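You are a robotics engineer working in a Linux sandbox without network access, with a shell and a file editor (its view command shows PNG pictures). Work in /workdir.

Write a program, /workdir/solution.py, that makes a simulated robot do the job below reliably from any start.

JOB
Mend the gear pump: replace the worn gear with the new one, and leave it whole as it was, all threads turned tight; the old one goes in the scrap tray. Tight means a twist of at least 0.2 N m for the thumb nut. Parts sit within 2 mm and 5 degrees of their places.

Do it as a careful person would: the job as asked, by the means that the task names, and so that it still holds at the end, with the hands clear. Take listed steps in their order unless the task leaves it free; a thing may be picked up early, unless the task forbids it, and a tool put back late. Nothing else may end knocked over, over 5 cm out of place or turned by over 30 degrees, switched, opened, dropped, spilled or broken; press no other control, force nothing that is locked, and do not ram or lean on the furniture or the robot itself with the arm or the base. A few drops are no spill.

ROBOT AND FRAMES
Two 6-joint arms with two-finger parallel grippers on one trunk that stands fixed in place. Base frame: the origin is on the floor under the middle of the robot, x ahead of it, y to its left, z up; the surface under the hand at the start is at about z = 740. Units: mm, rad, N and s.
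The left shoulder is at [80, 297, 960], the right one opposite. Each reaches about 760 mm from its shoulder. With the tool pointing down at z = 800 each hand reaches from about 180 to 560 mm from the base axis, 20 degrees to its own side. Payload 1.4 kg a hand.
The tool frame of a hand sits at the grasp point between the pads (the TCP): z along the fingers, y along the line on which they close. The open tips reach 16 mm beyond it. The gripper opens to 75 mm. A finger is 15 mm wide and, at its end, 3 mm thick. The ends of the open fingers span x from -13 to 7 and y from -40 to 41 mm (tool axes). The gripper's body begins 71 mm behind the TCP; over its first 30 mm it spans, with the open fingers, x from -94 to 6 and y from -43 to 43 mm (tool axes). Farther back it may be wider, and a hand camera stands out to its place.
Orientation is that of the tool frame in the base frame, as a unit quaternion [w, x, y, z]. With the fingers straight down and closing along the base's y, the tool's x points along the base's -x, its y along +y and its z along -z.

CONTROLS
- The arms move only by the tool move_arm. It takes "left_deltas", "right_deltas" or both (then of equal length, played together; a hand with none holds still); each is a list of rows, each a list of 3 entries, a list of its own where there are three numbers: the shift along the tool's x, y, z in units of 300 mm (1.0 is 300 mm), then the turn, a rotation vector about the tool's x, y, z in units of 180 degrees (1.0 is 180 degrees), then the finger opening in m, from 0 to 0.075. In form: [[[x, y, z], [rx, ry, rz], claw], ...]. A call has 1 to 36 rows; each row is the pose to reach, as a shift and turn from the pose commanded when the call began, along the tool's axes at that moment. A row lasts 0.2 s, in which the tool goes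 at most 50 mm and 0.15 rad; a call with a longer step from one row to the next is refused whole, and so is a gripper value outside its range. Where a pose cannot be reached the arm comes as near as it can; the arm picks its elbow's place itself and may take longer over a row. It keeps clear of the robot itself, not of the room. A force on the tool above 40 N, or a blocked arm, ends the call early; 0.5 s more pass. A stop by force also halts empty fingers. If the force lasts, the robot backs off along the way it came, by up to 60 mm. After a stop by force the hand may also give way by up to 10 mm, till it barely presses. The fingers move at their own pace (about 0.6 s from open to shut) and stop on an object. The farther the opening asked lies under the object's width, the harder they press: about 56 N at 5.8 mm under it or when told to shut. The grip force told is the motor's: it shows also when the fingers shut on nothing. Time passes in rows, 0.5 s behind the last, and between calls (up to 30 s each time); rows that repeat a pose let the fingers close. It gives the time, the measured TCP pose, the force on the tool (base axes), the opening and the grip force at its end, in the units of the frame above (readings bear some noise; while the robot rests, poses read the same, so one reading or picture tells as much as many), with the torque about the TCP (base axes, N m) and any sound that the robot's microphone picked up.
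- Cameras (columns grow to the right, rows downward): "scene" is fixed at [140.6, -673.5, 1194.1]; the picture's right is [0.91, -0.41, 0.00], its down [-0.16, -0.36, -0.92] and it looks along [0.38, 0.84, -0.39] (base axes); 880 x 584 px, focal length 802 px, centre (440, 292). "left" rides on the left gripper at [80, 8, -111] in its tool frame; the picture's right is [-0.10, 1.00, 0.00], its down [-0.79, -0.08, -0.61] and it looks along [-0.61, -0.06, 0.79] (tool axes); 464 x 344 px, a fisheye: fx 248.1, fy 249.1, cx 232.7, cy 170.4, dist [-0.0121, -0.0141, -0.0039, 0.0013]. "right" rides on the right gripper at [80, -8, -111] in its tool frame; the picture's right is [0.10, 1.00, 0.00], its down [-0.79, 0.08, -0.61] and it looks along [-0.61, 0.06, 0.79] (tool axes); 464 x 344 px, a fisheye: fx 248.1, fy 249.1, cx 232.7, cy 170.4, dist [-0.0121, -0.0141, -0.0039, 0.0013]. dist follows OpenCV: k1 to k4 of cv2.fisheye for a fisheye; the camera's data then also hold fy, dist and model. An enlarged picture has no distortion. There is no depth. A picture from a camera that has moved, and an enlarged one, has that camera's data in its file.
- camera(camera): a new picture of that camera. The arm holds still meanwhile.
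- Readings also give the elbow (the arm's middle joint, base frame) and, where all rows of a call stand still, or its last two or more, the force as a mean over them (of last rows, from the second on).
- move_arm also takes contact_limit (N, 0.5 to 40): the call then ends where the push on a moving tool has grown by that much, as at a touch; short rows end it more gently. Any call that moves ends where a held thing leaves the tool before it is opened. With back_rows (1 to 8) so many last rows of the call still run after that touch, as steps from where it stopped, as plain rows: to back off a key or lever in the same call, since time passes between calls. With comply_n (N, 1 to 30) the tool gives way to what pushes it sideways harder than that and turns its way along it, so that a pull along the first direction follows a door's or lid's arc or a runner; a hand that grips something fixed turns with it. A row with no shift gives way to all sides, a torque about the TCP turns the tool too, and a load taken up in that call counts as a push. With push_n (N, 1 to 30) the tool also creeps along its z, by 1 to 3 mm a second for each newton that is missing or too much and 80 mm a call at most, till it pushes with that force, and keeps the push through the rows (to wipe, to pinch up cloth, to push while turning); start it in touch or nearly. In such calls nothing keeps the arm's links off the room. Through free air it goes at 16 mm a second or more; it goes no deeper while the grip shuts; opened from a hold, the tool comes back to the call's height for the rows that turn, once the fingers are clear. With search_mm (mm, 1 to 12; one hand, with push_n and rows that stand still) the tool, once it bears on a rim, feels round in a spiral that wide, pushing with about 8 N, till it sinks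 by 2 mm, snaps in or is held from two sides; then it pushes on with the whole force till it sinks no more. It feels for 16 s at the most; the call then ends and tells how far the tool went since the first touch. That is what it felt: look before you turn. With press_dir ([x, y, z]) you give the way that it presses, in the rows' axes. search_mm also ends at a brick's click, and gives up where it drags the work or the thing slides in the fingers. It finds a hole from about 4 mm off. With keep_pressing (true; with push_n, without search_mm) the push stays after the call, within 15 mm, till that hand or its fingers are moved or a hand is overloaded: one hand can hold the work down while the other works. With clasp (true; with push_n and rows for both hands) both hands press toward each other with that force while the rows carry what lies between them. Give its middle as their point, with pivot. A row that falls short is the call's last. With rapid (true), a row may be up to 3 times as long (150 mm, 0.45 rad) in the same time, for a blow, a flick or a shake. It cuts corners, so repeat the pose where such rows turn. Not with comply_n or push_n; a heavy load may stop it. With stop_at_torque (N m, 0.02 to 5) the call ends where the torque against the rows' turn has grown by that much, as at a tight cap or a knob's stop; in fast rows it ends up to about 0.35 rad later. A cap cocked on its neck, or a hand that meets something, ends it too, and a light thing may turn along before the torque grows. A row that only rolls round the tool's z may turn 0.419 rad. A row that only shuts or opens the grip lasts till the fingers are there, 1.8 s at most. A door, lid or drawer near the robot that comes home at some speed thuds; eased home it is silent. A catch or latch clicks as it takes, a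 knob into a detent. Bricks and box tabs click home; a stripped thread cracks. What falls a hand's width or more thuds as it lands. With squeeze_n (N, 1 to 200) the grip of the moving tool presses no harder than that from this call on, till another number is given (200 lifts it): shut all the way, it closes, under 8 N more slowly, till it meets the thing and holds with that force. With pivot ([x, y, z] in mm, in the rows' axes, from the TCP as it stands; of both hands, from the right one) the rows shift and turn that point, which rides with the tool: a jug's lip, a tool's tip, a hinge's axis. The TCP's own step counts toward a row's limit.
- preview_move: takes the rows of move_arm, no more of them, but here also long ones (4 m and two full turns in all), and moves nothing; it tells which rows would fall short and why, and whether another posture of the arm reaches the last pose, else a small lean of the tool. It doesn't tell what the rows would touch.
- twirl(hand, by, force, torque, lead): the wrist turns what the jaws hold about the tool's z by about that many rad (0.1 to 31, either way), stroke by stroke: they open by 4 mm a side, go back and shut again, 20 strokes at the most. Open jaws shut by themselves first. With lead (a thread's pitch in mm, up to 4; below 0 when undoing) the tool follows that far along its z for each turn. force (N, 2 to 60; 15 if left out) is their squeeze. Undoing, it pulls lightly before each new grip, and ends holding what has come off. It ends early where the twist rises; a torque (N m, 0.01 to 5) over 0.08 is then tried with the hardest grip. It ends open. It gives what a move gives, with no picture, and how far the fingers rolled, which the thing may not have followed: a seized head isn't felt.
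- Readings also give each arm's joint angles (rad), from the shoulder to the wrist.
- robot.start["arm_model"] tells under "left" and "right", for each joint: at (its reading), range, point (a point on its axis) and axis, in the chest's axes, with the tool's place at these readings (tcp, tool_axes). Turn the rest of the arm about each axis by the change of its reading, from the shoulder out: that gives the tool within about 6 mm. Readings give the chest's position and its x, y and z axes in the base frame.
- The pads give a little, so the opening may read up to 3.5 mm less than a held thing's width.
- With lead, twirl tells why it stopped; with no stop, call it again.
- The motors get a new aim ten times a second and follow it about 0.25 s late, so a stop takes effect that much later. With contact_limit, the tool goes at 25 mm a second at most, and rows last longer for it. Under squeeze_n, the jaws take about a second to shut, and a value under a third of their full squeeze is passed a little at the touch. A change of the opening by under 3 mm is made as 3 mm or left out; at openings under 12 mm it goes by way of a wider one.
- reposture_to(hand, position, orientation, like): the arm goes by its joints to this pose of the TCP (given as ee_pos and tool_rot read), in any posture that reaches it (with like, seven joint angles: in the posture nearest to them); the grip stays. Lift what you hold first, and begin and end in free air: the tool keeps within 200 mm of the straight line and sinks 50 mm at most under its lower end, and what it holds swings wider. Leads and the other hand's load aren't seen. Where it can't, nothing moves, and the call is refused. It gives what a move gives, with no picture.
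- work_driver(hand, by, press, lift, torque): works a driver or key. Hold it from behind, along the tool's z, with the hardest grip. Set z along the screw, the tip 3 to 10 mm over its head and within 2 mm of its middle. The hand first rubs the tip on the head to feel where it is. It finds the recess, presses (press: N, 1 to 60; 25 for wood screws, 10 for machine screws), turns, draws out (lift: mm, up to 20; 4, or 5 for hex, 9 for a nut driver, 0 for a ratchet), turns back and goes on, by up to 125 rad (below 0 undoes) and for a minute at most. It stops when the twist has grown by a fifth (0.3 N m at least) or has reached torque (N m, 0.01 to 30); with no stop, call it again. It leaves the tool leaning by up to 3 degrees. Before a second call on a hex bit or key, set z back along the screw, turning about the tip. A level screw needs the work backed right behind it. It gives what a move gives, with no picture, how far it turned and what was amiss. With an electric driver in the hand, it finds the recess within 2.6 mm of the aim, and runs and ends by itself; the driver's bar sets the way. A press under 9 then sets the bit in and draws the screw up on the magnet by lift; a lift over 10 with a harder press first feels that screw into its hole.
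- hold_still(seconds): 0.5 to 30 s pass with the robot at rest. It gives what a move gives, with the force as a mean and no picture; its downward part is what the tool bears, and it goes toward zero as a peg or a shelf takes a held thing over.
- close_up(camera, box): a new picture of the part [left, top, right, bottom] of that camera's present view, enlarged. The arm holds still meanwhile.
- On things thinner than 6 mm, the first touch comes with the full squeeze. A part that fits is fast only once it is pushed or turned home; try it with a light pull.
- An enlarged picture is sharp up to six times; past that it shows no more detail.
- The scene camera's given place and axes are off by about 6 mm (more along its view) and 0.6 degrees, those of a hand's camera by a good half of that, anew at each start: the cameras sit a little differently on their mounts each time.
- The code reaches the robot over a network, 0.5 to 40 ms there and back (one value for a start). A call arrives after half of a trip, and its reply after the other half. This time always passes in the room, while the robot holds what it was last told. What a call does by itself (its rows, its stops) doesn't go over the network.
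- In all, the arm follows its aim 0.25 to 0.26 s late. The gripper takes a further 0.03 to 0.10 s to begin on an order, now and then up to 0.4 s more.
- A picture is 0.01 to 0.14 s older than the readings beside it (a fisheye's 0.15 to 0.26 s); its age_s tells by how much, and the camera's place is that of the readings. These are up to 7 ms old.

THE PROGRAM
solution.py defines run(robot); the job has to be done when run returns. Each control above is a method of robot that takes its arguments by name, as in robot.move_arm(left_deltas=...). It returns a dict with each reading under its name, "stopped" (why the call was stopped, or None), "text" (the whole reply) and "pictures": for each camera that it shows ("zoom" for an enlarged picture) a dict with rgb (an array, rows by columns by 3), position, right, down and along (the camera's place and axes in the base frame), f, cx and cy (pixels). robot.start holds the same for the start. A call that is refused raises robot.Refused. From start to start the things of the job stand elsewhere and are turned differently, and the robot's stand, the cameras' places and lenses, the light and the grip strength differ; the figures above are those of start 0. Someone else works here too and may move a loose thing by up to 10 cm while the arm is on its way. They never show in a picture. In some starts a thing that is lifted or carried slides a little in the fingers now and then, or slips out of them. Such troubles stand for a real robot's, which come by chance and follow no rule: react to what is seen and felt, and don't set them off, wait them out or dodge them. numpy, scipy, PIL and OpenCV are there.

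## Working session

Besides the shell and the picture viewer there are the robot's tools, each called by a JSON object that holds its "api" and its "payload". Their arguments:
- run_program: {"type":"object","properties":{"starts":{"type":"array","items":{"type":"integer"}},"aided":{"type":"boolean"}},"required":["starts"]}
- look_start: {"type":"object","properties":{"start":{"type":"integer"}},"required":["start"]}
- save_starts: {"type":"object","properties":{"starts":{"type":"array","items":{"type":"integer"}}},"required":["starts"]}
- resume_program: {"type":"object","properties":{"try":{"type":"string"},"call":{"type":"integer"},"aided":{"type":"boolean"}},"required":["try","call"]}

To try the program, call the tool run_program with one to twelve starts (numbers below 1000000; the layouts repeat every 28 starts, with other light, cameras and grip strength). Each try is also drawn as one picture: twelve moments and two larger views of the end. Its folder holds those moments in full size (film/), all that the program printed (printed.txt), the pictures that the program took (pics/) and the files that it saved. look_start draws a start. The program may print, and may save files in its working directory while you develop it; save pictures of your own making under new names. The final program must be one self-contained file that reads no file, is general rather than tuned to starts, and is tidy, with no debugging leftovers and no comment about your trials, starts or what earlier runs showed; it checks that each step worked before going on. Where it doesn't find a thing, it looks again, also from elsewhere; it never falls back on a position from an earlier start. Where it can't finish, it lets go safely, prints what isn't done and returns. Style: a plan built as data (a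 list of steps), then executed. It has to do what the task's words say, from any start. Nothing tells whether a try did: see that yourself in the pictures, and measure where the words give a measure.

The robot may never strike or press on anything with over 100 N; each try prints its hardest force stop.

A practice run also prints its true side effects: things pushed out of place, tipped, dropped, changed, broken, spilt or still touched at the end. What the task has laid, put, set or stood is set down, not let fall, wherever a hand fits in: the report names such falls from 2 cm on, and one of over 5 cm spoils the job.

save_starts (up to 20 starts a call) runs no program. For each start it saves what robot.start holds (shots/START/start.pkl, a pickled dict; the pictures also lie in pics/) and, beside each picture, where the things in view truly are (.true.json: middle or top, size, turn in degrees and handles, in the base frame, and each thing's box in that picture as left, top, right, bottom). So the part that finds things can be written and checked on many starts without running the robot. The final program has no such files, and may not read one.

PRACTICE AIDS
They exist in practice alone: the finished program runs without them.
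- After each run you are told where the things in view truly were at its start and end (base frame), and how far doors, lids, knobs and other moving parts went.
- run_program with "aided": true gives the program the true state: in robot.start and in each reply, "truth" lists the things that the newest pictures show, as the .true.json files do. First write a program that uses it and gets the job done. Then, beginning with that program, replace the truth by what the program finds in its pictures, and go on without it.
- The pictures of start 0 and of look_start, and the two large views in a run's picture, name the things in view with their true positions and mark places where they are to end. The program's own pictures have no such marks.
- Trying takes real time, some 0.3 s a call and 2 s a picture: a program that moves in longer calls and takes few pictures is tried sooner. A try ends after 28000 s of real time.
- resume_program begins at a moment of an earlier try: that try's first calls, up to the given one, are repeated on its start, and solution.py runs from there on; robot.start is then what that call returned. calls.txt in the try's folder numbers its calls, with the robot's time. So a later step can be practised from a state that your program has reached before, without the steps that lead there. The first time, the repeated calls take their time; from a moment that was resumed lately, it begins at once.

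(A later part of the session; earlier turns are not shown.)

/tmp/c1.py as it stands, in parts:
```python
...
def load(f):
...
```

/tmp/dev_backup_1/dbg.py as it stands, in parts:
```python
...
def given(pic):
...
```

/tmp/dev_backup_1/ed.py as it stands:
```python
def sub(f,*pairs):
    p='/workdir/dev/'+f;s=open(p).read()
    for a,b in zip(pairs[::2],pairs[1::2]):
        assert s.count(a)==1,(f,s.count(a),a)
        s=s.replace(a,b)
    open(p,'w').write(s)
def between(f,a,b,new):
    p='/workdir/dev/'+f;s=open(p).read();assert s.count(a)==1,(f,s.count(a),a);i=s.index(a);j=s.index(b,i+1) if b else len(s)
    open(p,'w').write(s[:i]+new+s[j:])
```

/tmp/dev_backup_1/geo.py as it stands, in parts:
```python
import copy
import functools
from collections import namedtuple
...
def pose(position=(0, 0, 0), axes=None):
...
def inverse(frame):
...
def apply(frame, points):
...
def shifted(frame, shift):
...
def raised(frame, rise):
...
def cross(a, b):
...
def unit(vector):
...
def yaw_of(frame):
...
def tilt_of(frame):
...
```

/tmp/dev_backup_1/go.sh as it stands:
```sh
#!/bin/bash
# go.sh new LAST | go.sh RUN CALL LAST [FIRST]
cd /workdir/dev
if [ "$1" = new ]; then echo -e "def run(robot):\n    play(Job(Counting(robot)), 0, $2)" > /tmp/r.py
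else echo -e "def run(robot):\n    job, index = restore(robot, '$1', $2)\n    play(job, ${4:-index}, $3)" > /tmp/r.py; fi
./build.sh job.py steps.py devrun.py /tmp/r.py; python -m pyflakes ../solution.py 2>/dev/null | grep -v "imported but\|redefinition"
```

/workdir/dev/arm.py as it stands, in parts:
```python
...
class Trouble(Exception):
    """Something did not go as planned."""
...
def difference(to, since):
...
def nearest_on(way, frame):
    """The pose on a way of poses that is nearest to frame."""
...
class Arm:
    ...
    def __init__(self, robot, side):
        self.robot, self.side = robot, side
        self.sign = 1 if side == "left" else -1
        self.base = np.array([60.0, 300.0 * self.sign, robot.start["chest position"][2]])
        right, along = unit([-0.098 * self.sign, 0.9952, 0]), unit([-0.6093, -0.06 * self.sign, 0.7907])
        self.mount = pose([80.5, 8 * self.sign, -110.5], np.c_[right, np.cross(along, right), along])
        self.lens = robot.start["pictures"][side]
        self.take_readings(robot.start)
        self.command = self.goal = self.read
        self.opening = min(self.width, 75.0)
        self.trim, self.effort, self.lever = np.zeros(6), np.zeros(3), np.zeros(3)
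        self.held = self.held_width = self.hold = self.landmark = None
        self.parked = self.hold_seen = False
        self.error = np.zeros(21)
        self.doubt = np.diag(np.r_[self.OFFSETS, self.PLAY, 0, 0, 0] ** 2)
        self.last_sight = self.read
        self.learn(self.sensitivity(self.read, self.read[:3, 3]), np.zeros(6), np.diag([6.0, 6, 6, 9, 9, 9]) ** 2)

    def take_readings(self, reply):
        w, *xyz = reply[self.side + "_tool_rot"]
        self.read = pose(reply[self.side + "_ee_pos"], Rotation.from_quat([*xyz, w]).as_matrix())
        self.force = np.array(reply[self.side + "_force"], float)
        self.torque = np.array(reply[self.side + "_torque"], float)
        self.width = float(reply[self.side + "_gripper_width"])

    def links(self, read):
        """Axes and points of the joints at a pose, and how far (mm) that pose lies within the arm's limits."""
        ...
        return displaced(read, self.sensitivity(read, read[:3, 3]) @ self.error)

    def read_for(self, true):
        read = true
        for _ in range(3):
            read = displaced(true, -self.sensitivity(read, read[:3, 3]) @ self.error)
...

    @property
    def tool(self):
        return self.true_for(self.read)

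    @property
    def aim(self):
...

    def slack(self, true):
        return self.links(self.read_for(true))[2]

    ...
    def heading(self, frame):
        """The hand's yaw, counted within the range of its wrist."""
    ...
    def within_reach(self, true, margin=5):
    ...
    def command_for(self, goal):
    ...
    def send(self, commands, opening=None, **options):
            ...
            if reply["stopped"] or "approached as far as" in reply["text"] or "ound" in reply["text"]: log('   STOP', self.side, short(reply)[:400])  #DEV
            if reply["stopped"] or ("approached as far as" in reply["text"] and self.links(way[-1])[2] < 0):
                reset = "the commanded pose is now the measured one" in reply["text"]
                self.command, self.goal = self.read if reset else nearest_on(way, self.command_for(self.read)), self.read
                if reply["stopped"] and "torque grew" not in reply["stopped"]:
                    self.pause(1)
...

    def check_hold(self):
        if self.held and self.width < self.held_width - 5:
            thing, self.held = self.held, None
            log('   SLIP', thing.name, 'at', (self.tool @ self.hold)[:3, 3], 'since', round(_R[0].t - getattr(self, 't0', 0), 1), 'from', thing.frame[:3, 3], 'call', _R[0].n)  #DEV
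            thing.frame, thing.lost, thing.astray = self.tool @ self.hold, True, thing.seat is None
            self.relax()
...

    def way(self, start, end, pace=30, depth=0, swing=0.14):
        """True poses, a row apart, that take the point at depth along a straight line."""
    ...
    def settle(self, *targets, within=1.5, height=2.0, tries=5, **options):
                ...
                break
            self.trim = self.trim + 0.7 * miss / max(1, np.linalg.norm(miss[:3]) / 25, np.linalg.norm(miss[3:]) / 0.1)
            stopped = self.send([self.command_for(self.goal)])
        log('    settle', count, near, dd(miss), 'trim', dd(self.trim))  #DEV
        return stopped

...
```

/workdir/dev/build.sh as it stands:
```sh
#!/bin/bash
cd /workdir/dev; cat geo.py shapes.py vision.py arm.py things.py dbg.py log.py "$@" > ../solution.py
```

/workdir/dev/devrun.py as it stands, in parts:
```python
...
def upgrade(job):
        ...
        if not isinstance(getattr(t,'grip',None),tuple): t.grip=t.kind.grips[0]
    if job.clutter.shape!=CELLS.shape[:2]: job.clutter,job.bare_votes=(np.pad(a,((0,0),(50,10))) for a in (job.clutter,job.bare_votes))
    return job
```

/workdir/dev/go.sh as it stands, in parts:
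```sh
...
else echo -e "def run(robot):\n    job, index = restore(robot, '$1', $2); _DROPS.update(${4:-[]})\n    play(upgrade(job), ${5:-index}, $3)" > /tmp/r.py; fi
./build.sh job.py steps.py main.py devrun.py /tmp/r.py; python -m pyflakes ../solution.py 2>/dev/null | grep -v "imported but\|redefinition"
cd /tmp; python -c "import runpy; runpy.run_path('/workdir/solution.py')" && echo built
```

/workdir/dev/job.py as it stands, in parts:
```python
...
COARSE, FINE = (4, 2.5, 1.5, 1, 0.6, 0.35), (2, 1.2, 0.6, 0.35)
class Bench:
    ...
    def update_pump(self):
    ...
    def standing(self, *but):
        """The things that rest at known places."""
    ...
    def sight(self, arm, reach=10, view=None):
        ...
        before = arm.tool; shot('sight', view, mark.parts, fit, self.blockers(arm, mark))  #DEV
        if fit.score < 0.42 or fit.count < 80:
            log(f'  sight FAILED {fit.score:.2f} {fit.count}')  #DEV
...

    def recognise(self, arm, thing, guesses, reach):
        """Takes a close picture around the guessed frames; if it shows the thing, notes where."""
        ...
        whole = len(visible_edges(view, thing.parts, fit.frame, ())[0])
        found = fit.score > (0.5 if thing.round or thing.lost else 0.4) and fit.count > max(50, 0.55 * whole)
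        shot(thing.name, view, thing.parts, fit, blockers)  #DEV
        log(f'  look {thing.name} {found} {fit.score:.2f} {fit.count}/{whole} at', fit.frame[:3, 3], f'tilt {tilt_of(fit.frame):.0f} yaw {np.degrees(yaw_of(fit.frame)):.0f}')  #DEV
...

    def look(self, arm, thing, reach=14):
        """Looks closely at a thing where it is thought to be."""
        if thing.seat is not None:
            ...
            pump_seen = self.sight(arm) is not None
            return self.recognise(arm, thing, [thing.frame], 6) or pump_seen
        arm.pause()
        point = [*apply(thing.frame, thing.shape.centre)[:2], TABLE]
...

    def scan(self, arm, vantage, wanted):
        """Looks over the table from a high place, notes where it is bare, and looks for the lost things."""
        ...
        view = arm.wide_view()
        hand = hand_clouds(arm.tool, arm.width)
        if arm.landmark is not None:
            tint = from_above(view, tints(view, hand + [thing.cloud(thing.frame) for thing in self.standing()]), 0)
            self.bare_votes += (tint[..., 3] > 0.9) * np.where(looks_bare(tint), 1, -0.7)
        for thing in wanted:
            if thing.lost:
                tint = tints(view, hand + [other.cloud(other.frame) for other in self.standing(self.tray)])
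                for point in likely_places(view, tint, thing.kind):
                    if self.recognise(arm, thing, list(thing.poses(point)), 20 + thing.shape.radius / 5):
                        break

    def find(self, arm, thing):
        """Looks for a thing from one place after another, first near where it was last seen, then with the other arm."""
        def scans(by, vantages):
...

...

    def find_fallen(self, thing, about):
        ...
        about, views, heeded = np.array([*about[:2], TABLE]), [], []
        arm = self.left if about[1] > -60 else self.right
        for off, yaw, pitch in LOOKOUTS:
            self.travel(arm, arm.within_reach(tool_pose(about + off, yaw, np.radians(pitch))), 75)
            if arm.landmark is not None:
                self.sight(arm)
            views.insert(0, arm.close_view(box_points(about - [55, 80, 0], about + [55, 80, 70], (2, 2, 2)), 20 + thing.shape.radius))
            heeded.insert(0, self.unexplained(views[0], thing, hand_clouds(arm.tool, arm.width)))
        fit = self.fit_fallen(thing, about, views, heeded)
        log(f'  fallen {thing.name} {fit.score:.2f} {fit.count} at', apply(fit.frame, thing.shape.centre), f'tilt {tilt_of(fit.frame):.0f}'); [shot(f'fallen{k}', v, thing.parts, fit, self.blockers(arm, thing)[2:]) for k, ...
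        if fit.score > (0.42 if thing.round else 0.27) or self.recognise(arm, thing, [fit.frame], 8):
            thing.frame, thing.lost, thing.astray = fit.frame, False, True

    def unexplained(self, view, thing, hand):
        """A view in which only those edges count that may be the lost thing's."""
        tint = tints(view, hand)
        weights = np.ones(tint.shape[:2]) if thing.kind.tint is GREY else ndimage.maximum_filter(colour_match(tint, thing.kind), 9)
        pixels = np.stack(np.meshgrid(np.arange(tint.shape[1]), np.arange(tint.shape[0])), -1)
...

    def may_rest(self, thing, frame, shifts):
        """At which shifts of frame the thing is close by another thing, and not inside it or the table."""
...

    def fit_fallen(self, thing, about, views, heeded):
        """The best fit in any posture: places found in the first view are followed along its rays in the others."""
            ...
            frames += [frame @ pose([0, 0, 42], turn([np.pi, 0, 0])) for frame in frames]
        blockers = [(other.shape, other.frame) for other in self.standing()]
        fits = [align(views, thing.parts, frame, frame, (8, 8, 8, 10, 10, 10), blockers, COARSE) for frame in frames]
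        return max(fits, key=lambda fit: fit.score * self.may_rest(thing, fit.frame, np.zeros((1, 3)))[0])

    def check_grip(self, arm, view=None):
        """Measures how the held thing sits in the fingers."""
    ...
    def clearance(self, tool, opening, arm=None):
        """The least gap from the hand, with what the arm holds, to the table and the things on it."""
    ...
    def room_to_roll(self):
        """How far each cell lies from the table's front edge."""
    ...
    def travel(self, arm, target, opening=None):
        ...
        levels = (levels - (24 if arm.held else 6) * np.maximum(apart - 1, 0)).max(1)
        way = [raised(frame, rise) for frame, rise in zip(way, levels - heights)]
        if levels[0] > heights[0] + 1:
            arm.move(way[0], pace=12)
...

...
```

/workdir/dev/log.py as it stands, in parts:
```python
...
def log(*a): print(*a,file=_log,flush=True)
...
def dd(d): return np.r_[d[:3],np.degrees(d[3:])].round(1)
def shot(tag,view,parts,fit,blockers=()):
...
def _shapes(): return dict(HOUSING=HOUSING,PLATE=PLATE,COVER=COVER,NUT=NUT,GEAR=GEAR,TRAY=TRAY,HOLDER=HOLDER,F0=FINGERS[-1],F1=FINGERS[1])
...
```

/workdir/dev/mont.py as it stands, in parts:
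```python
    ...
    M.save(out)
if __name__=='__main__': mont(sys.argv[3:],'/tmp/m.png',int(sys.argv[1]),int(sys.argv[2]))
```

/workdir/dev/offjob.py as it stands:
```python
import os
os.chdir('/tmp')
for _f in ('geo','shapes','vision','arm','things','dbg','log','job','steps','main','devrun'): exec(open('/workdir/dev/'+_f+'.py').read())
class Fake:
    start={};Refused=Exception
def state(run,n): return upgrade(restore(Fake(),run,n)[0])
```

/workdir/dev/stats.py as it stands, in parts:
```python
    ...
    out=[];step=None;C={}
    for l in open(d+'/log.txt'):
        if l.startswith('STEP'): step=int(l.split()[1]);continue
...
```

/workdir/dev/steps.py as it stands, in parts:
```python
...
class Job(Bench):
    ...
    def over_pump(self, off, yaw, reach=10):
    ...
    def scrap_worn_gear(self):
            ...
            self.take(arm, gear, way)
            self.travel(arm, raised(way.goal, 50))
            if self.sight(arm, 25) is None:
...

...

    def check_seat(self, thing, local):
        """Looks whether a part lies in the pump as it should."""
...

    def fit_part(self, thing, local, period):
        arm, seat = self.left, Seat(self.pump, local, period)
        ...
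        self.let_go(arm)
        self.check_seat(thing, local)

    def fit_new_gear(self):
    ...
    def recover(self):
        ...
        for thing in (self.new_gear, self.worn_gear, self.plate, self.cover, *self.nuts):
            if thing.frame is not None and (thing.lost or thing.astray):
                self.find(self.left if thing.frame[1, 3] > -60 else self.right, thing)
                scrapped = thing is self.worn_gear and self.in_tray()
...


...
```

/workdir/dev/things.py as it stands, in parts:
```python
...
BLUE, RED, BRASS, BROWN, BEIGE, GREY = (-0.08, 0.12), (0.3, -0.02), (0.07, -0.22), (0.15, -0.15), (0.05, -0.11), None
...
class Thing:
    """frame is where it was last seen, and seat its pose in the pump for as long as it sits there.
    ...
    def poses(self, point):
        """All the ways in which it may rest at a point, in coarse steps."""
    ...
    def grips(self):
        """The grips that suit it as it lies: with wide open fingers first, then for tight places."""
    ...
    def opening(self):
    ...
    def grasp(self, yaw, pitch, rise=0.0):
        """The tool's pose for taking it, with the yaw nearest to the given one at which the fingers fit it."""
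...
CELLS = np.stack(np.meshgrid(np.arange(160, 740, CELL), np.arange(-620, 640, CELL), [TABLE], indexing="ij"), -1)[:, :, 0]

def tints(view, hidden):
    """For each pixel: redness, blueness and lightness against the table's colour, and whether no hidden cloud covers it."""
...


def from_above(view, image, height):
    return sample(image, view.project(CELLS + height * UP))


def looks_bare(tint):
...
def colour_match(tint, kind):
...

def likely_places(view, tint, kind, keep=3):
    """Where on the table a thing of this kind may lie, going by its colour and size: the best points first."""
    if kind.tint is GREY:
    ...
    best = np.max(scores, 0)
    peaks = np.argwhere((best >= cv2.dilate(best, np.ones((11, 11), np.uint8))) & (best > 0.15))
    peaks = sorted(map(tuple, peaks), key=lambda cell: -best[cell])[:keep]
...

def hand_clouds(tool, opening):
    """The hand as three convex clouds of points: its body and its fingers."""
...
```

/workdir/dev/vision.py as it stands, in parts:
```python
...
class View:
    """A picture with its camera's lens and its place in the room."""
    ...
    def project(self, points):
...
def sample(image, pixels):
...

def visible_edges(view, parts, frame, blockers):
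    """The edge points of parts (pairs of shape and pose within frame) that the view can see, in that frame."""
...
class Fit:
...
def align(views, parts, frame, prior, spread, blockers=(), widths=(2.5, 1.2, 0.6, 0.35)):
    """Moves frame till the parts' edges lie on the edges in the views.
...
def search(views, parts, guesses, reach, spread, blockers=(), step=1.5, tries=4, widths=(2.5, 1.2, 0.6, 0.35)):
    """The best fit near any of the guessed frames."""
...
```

View /tmp/m.png

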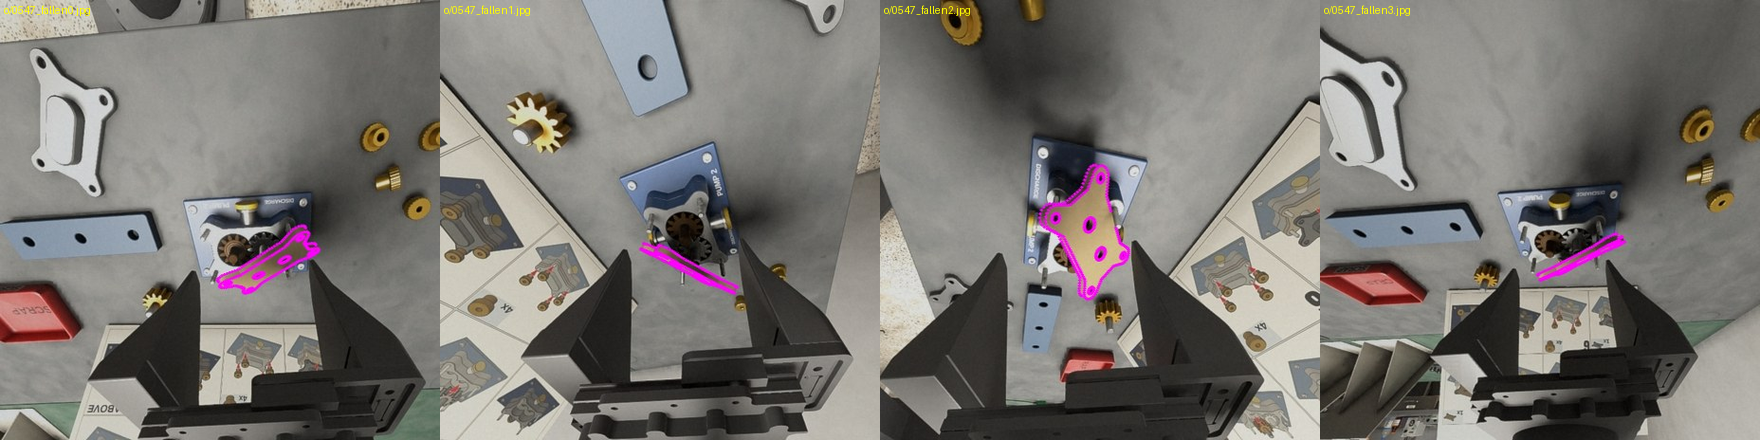

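```bash
cd /workdir/dev; cp -r /workdir/dev /tmp/dev_backup_2; python - <<'E'
from ed import *
sub('arm.py',
'''        self.width = float(reply[self.side + "_gripper_width"])
''','''        self.width = float(reply[self.side + "_gripper_width"])
        self.joints = list(reply[self.side + "_joint angles"])
''',
'''        self.held = self.held_width = self.hold = self.landmark = None
''','''        self.held = self.held_width = self.hold = self.landmark = self.table_colour = None
''',
'''            if reply["stopped"] or ("approached as far as" in reply["text"] and self.links(way[-1])[2] < 0):
                reset = "the commanded pose is now the measured one" in reply["text"]
                self.command, self.goal = self.read if reset else nearest_on(way, self.command_for(self.read)), self.read
''','''            if reply["stopped"] or "approached as far as" in reply["text"]:
                self.command = self.goal = self.read
                if "the commanded pose is now the measured one" not in reply["text"]:
                    self.take_up_command(nearest_on(way, self.read))
''',
'''    def check_hold(self):
''','''    def take_up_command(self, guess):
        """After rows that fell short it isn't told what the motors now aim at: this gives them a known aim nearby."""
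        inward = unit((self.base - self.read[:3, 3]) * [1, 1, 0])
        for command in (shifted(self.read, inward * step) for step in (0, 3, 10)):
            x, y, z, w = Rotation.from_matrix(command[:3, :3]).as_quat()
            with contextlib.suppress(self.robot.Refused):
                self.take_readings(self.robot.reposture_to(
                    hand=self.side, position=list(command[:3, 3]), orientation=[w, x, y, z], like=self.joints))
                self.command = self.goal = command
                return
        log('   RESYNC REFUSED')  #DEV
        self.command = guess

    def check_hold(self):
''',
'''thing.frame, thing.lost, thing.astray = self.tool @ self.hold, True, thing.seat is None''','''thing.frame, thing.lost, thing.astray = self.tool @ self.hold, True, True''',
'''            self.trim = self.trim + 0.7 * miss / max(1, np.linalg.norm(miss[:3]) / 25, np.linalg.norm(miss[3:]) / 0.1)
''','''            self.trim = self.trim + 0.7 * miss
            self.trim /= max(1, np.linalg.norm(self.trim[:3]) / 22, np.linalg.norm(self.trim[3:]) / 0.08)
''')
sub('geo.py','import copy\n','import contextlib\nimport copy\n')
between('things.py','def tints(view, hidden):','def from_above','''def log_colours(view):
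    return np.log(cv2.GaussianBlur(view.rgb.astype(np.float32), (0, 0), 0.8) + 8)


def uncovered(view, clouds):
    """For each pixel, whether none of the convex clouds of points covers it."""
    free = np.ones(view.rgb.shape[:2], np.uint8)
    for cloud in clouds:
        cv2.fillConvexPoly(free, cv2.convexHull(np.rint(view.project(cloud)).astype(np.int32)), 0)
    return cv2.erode(free, np.ones((7, 7), np.uint8)).astype(np.float32)


def table_colour(view, hidden):
    pixels = view.project(CELLS[8:-40:3, 50:-10:3])
    return np.median(sample(log_colours(view), pixels)[sample(uncovered(view, hidden), pixels) > 0.9], 0)


def tints(view, table, hidden=()):
    """For each pixel: redness, blueness and lightness against the table's colour, and whether it is free of the hidden clouds."""
    colour = log_colours(view) - table
    return np.dstack([colour[..., 0] - colour[..., 1], colour[..., 2] - colour[..., 1], colour.mean(2), uncovered(view, hidden)])


''')
sub('things.py','''def likely_places(''','''def colour_share(views, table, thing, frame, blockers):
    """Which share of what the views show of a thing in this frame has its colour."""
    matches = [[]]
    for view in views:
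        points, _ = visible_edges(view, thing.parts, frame, blockers)
        if len(points):
            tint = sample(tints(view, table), view.project(apply(frame, 0.8 * points + 0.2 * thing.shape.centre))[None])[0]
            matches.append(np.hypot(tint[:, 0], tint[:, 1]) < 0.07 if thing.kind.tint is GREY else colour_match(tint, thing.kind) > 0.4)
    return np.concatenate(matches).sum() / max(1, sum(map(len, matches)))


def likely_places(''')
E
cat > /tmp/c2.py <<'E'
exec(open('/workdir/dev/offjob.py').read())
import json,glob,re
def loadpic(f):
    j=json.load(open(f[:-4]+'.json'));j['rgb']=np.array(Image.open(f).convert('RGB'));return j
def loadv(f):
    d=pickle.load(open(f,'rb'));S=_shapes()
    v=View(dict(rgb=cv2.imdecode(d['jpg'],1),f=d['focal'][0],fy=d['focal'][1],cx=d['middle'][0],cy=d['middle'][1],dist=d['dist']),d['place'])
    return v,d['frame'],[(S[n],p) for n,p in d['parts']],[(S[n],p) for n,p in d['blockers']]
if __name__=='__main__':
  for d in sorted(glob.glob('/workdir/runs/030_*')):
    pic=loadpic(sorted(glob.glob(d+'/pics/*_left.png'))[2]);v=View(pic,given(pic))
    right, along = unit([-0.098, 0.9952, 0]), unit([-0.6093, -0.06, 0.7907]);m0=pose([80.5, 8, -110.5], np.c_[right, np.cross(along, right), along])
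    table=table_colour(v,hand_clouds(v.place@inverse(m0),75))
    files=[f for f in sorted(glob.glob(d+'/o/*.pkl')) if re.search('thumbnut|gear.pkl|cover|wearplate',f)]
    lines=[l for l in open(d+'/log.txt') if re.match('  look (thumb nut|new gear|worn gear|cover|wear plate)',l)]
    print(d[-8:],len(files),len(lines));out=[]
    for f,l in zip(files,lines):
        v,fr,parts,bl=loadv(f);name=re.match('  look (.*?) (True|False)',l).group(1)
        sh=colour_share([v],table,Thing(name),fr,bl)
        w=l.split();k=w.index('True') if 'True' in w else w.index('False')
        out.append((name.split()[-1][0]+name[0],float(w[k+1]),round(sh,2),int(fr[0,3]),f.split('/')[-1][:4]))
    print('  good',sorted(f'{a}{c:.2f}' for a,b,c,x,n in out if b>=0.66))
    print('  rest',[f'{a} {b:.2f} c{c:.2f} x{x} #{n}' for a,b,c,x,n in out if 0.45<b<0.66])
E
python /tmp/c2.py | tr -d "'"
```

```text
start100 29 29
  good [cc1.00, cc1.00, cc1.00, gn0.82, nt0.93, nt0.94, nt0.98, nt0.99, nt1.00, nt1.00, pw0.95, pw0.98, pw0.98]
  rest [gw 0.52 c0.00 x446 #0548, gw 0.55 c0.00 x444 #0586, gw 0.54 c0.00 x444 #0627, gw 0.53 c0.00 x443 #0665, gw 0.52 c0.00 x443 #0705]
start101 11 11
  good [cc0.84, cc0.90, cc1.00, nt0.92, nt0.92, nt1.00, nt1.00, nt1.00, nt1.00]
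  rest [gn 0.65 c0.83 x567 #0032]
start102 62 62
  good [cc1.00, gn0.70, gn0.74, gn0.80, gn0.82, gn0.83, gn0.88, gn0.88, gn0.90, gn0.93, nt0.91, nt0.92, nt0.94, nt0.95, nt0.96, nt1.00, pw0.95]
  rest [gn 0.48 c0.90 x578 #0032, gn 0.65 c0.89 x583 #0038, gn 0.65 c0.65 x325 #0136, gn 0.60 c0.84 x442 #0163, gn 0.57 c0.82 x443 #0167, nt 0.52 c1.00 x491 #0258, gw 0.65 c0.02 x719 #0734, gw 0.49 c0.50 x677 #0753, gw 0.48 c0.03 x690 #0766, gw 0.47 c0.05 x711 #0778, gw 0.54 c0.05 x654 #0796, gw 0.46 c0.06 x659 #0800, gw 0.47 c0.05 x700 #0820, gw 0.46 c0.06 x698 #0825, gw 0.49 c0.08 x701 #0838, gw 0.53 c0.05 x711 #0861]
start103 64 64
  good [gn0.82, gw0.77, gw0.88, gw0.90, gw0.90, gw0.91, gw0.94, gw0.96, gw0.97, gw0.98, gw0.98, nt0.92, nt0.93, nt0.95, nt0.96, nt0.96, nt0.96, nt0.96, nt0.97, nt0.98, pw0.96, pw0.98, pw0.98]
  rest [nt 0.62 c0.50 x405 #0213, nt 0.50 c0.83 x398 #0217, nt 0.59 c0.88 x398 #0221, nt 0.48 c0.09 x456 #0251, nt 0.50 c0.00 x679 #0262, nt 0.64 c0.94 x328 #0496, cc 0.61 c1.00 x325 #0526, gw 0.63 c1.00 x476 #0640, gw 0.52 c1.00 x475 #0658, gw 0.61 c1.00 x475 #0662, gw 0.61 c0.76 x505 #0720, gw 0.48 c0.68 x207 #0733, gw 0.46 c0.19 x710 #0738, gw 0.47 c0.76 x184 #0743, gw 0.63 c0.82 x501 #0777, gw 0.61 c0.77 x500 #0795, gw 0.57 c0.78 x501 #0803, gw 0.59 c0.76 x363 #0822, gw 0.61 c0.91 x363 #0838, gw 0.64 c0.92 x362 #0842]
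start104 27 27
  good [cc1.00, gn0.62, nt0.91, nt0.92, nt0.94, nt0.95]
  rest [nt 0.48 c0.00 x704 #0147, nt 0.46 c0.00 x700 #0148, nt 0.50 c0.10 x715 #0152, nt 0.46 c0.00 x729 #0158, nt 0.53 c0.17 x695 #0160, nt 0.49 c0.24 x700 #0264, nt 0.47 c0.00 x762 #0265, nt 0.46 c0.01 x721 #0269, nt 0.46 c0.53 x270 #0277, nt 0.46 c0.00 x721 #0283]
start105 7 7
  good [gn0.87, gn0.89, gn0.93]
  rest [gn 0.61 c0.82 x527 #0032, nt 0.49 c1.00 x514 #0163, nt 0.50 c0.45 x272 #0169]
start106 21 21
  good [gn0.77, gn0.82, gn0.84, gn0.85, gn0.87, gn0.87, gn0.94, nt0.77, nt0.93, nt1.00, nt1.00]
  rest [gn 0.59 c0.73 x446 #0040, gn 0.65 c0.77 x449 #0049, gn 0.60 c0.81 x440 #0073, nt 0.64 c1.00 x505 #0458, nt 0.51 c0.00 x708 #0545]
start107 28 28
  good [gn0.93, nt0.88, nt0.91, nt0.92, nt0.92, nt0.93, nt0.93, nt0.95, nt0.96, nt0.97, pw0.95]
  rest [gn 0.65 c0.73 x447 #0032, gn 0.57 c0.80 x450 #0044, gn 0.60 c0.75 x447 #0048, nt 0.64 c0.99 x334 #0150, cc 0.62 c1.00 x347 #0474, gw 0.55 c0.00 x442 #0543, gw 0.47 c0.00 x640 #0584, gw 0.46 c0.31 x220 #0585, gw 0.48 c0.35 x218 #0586, gw 0.47 c0.13 x274 #0592, gw 0.50 c0.01 x720 #0596]
```

```bash
cd /workdir/dev; python - <<'E'
from ed import *
sub('job.py',
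'''        if fit.score < 0.42 or fit.count < 80:''','''        if fit.score < 0.4 or fit.count < 80:''',
'''        found = fit.score > (0.5 if thing.round or thing.lost else 0.4) and fit.count > max(50, 0.55 * whole)
''','''        found = (fit.score > (0.48 if thing.round or thing.lost else 0.4) and fit.count > max(50, 0.55 * whole)
                 and self.is_likely(arm, thing, fit.frame, [view], blockers))
''',
'''    def look(self, arm, thing, reach=14):
''','''    def is_likely(self, arm, thing, frame, views, blockers):
        """Whether a loose part, fitted with this frame, has the right colour and stands where no other part does."""
        if not thing.kind.weight:
            return True
        centre = apply(frame, thing.shape.centre)
        taken = any(np.linalg.norm(apply(other.frame, other.shape.centre) - centre) < 12
                    for other in self.standing(thing) if other.round)
        log(f'    colour {colour_share(views, arm.table_colour, thing, frame, blockers):.2f} taken {taken}')  #DEV
        return not taken and colour_share(views, arm.table_colour, thing, frame, blockers) > 0.5

    def look(self, arm, thing, reach=14):
''',
'''            return self.recognise(arm, thing, [thing.frame], 6) or pump_seen
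''','''            return self.recognise(arm, thing, [thing.frame], 6) or (pump_seen and not thing.round)
''')
between('job.py','        hand = hand_clouds(arm.tool, arm.width)\n','    def find(self','''        hand = hand_clouds(arm.tool, arm.width)
        table = table_colour(view, hand + [thing.cloud(thing.frame) for thing in self.standing()])
        if arm.landmark is not None:
            tint = from_above(view, tints(view, table, hand + [thing.cloud(thing.frame) for thing in self.standing()]), 0)
            self.bare_votes += (tint[..., 3] > 0.9) * np.where(looks_bare(tint), 1, -0.7)
        for thing in wanted:
            if thing.lost:
                tint = tints(view, table, hand + [other.cloud(other.frame) for other in self.standing(self.tray)])
                for point in likely_places(view, tint, thing.kind, (self.clutter < 45) & (self.room_to_roll() > -20)):
                    if self.recognise(arm, thing, list(thing.poses(point)), 20 + thing.shape.radius / 5):
                        break

''')
sub('job.py','''        table = table_colour(view, hand + [thing.cloud(thing.frame) for thing in self.standing()])
        if arm.landmark is not None:
            tint = from_above(view, tints(view, table, hand + [thing.cloud(thing.frame) for thing in self.standing()]), 0)
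''','''        hidden = hand + [thing.cloud(thing.frame) for thing in self.standing()]
        table = table_colour(view, hidden)
        arm.table_colours.append(table)
        if arm.landmark is not None:
            tint = from_above(view, tints(view, table, hidden), 0)
''',
'''        if fit.score > (0.42 if thing.round else 0.27) or self.recognise(arm, thing, [fit.frame], 8):
''','''        if fit.score > (0.33 if thing.round else 0.27) and self.is_likely(arm, thing, fit.frame, views, blockers):
''',
'''        arm = self.left if about[1] > -60 else self.right
        for off''','''        arm = self.left if about[1] > -60 else self.right
        if not arm.table_colours:
            self.scan(arm, about[:2] - [70, 0], [])
        for off''',
'''self.unexplained(views[0], thing, hand_clouds(arm.tool, arm.width)))
        fit = self.fit_fallen(thing, about, views, heeded)
''','''self.unexplained(arm, views[0], thing))
        blockers = [(other.shape, other.frame) for other in self.standing()]
        fit = self.fit_fallen(thing, about, views, heeded, blockers)
''',
'''    def unexplained(self, view, thing, hand):''','''    def unexplained(self, arm, view, thing):''',
'''        tint = tints(view, hand)
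''','''        tint = tints(view, arm.table_colour, hand_clouds(arm.tool, arm.width))
''',
'''    def fit_fallen(self, thing, about, views, heeded):''','''    def fit_fallen(self, thing, about, views, heeded, blockers):''',
'''        blockers = [(other.shape, other.frame) for other in self.standing()]
        fits = [align(views, thing.parts, frame, frame, (8, 8, 8, 10, 10, 10), blockers, COARSE) for frame in frames]
        return max(fits, key=lambda fit: fit.score * self.may_rest(thing, fit.frame, np.zeros((1, 3)))[0])
''','''        fits = [align(views, thing.parts, frame, frame, (8, 8, 8, 10, 10, 10), blockers, COARSE) for frame in frames]
        fits = [fit for fit in fits if self.may_rest(thing, fit.frame, np.zeros((1, 3)))[0]]
        return max(fits, key=lambda fit: fit.score, default=Fit(guesses[0]))
''',
'''        way = [raised(frame, rise) for frame, rise in zip(way, levels - heights)]
''','''        way = [arm.within_reach(raised(frame, rise), 2) for frame, rise in zip(way, levels - heights)]
''')
sub('arm.py','''self.landmark = self.table_colour = None
''','''self.landmark = None
        self.table_colours = []
''','''    def slack(self, true):''','''    @property
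    def table_colour(self):
        return np.median(self.table_colours, 0)

    def slack(self, true):''')
sub('things.py','''def likely_places(view, tint, kind, keep=3):
    """Where on the table a thing of this kind may lie, going by its colour and size: the best points first."""''','''def likely_places(view, tint, kind, allowed, keep=3):
    """In which of the allowed cells a thing of this kind may lie, going by its colour and size: the best points first."""''',
'''np.uint8))) & (best > 0.15))''','''np.uint8))) & (best > 0.15) & allowed)''')
between('steps.py','    def check_seat(self','    def fit_part(','''    def lies_in(self, thing, local):
        """Looks whether a part lies in the pump as it should; if not, it counts as lost."""
        thing.seat, thing.astray = local, False
        self.update_pump()
        for off, yaw in (((-50, 0, 110), 0), ((-40, 50, 110), -0.9), ((-40, -50, 110), 0.9)):
            view = self.over_pump(off, yaw)
            if view is not None:
                guesses = [self.pump.frame @ raised(local, rise) for rise in (0, 4, 9, 15, 22)]
                blockers = self.blockers(self.left, thing)
                fit = search([view], thing.parts, guesses, 2, (0.7, 0.7, 3, 2, 2, 4), blockers, 1, 8, FINE)
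                shot('seated', view, thing.parts, fit, blockers)  #DEV
                fit.frame = inverse(self.pump.frame) @ fit.frame
                log(f'  seated {thing.name} {fit.score:.2f} {fit.count}', dd(difference(fit.frame, local)))  #DEV
                if (fit.score > 0.42 and abs(fit.frame[2, 3] - local[2, 3]) < 2 and tilt_of(fit.frame) < 3
                        and self.is_likely(self.left, thing, thing.frame, [view], blockers)):
                    return True
        thing.seat, thing.lost, thing.astray = None, True, True
        self.update_pump()
        return False

''')
sub('steps.py','''        self.check_seat(thing, local)
''','''        if not self.lies_in(thing, local):
            raise Trouble(f"the {thing.name} does not lie as it should")
''',
'''            if thing.frame is not None and (thing.lost or thing.astray):
''','''            if thing.astray and thing.seat is not None:
                self.lies_in(thing, thing.seat)
            if thing.frame is not None and (thing.lost or thing.astray):
''',
'''raised(way.goal, 50))''','''raised(way.goal, 40))''')
sub('devrun.py','''    if job.clutter.shape''','''    for a in (job.left,job.right):
        if not hasattr(a,'table_colours'): a.table_colours=[np.zeros(3)]
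    if job.clutter.shape''')
E
cat > /tmp/c3.py <<'E'
__name__='x';exec(open('/tmp/c2.py').read())
job=state('030_start101',441)
v,fr,parts,bl=loadv('/workdir/runs/030_start101/o/0547_fallen0.pkl')
t=job.plate;t.seat=None;t.frame=fr;t.astray=True;job.update_pump()
print(job.pump.frame,fr,inverse(job.pump.frame)@fr)
arm=job.left
for t.grip in t.grips():
  for pitch in range(-35,50,10):
    for yaw in (0,np.pi):
        tool=t.grasp(yaw+yaw_of(fr)+np.pi/2,np.radians(pitch))
        print(t.opening(),pitch,round(np.degrees(arm.heading(tool))),'z',tool[:3,2],'slack %.0f %.0f gap %.1f'%(arm.slack(tool),arm.slack(raised(tool,35)),job.clearance(tool,t.opening())))
  break
E
python /tmp/c3.py
```

```text
[[  1.     0.03   0.   491.45]
 [ -0.03   1.     0.   224.26]
 [  0.     0.     1.   740.  ]
 [  0.     0.     0.     1.  ]] [[  0.63  -0.49   0.6  498.97]
 [  0.34   0.87   0.34 246.72]
 [ -0.69  -0.01   0.72 801.67]
 [  0.     0.     0.     1.  ]] [[ 0.62 -0.51  0.59  6.89]
 [ 0.36  0.86  0.36 22.67]
 [-0.69 -0.01  0.72 61.67]
 [ 0.    0.    0.    1.  ]]
75 -35 119 z [-0.21 -0.78 -0.58] slack -5 -17 gap 0.0
75 -35 -61 z [-0.77  0.22 -0.6 ] slack -123 -123 gap 0.3
75 -25 119 z [-0.34 -0.68 -0.65] slack -41 -54 gap -0.0
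75 -25 -61 z [-0.75  0.06 -0.66] slack -115 -116 gap 0.8
75 -15 119 z [-0.46 -0.56 -0.69] slack -77 -87 gap -0.0
75 -15 -61 z [-0.71 -0.11 -0.7 ] slack -105 -107 gap 1.0
75 -5 119 z [-0.56 -0.42 -0.72] slack -84 -94 gap -0.3
75 -5 -61 z [-0.64 -0.27 -0.72] slack -92 -95 gap 0.4
75 5 119 z [-0.64 -0.27 -0.72] slack -91 -100 gap 0.1
75 5 -61 z [-0.56 -0.42 -0.72] slack -79 -88 gap -0.3
75 15 119 z [-0.71 -0.11 -0.7 ] slack -99 -108 gap 0.6
75 15 -61 z [-0.46 -0.56 -0.69] slack -72 -81 gap 0.4
75 25 119 z [-0.75  0.06 -0.66] slack -106 -115 gap 0.5
75 25 -61 z [-0.34 -0.68 -0.65] slack -65 -74 gap 0.5
75 35 119 z [-0.77  0.22 -0.6 ] slack -114 -123 gap 1.1
75 35 -61 z [-0.21 -0.78 -0.58] slack -56 -66 gap -0.1
75 45 119 z [-0.77  0.37 -0.52] slack -123 -131 gap 0.9
75 45 -61 z [-0.08 -0.86 -0.5 ] slack -26 -48 gap -0.0
```

```bash
cd /workdir/dev; ./go.sh new 25 "{s: int(rng.integers(1, 30 if s >= 12 else 9)) for s in (4,5,6,7,8,9,11,12,13,14,15,16,17,18,19) if rng.random() < 0.2}"
```

```text
built
```

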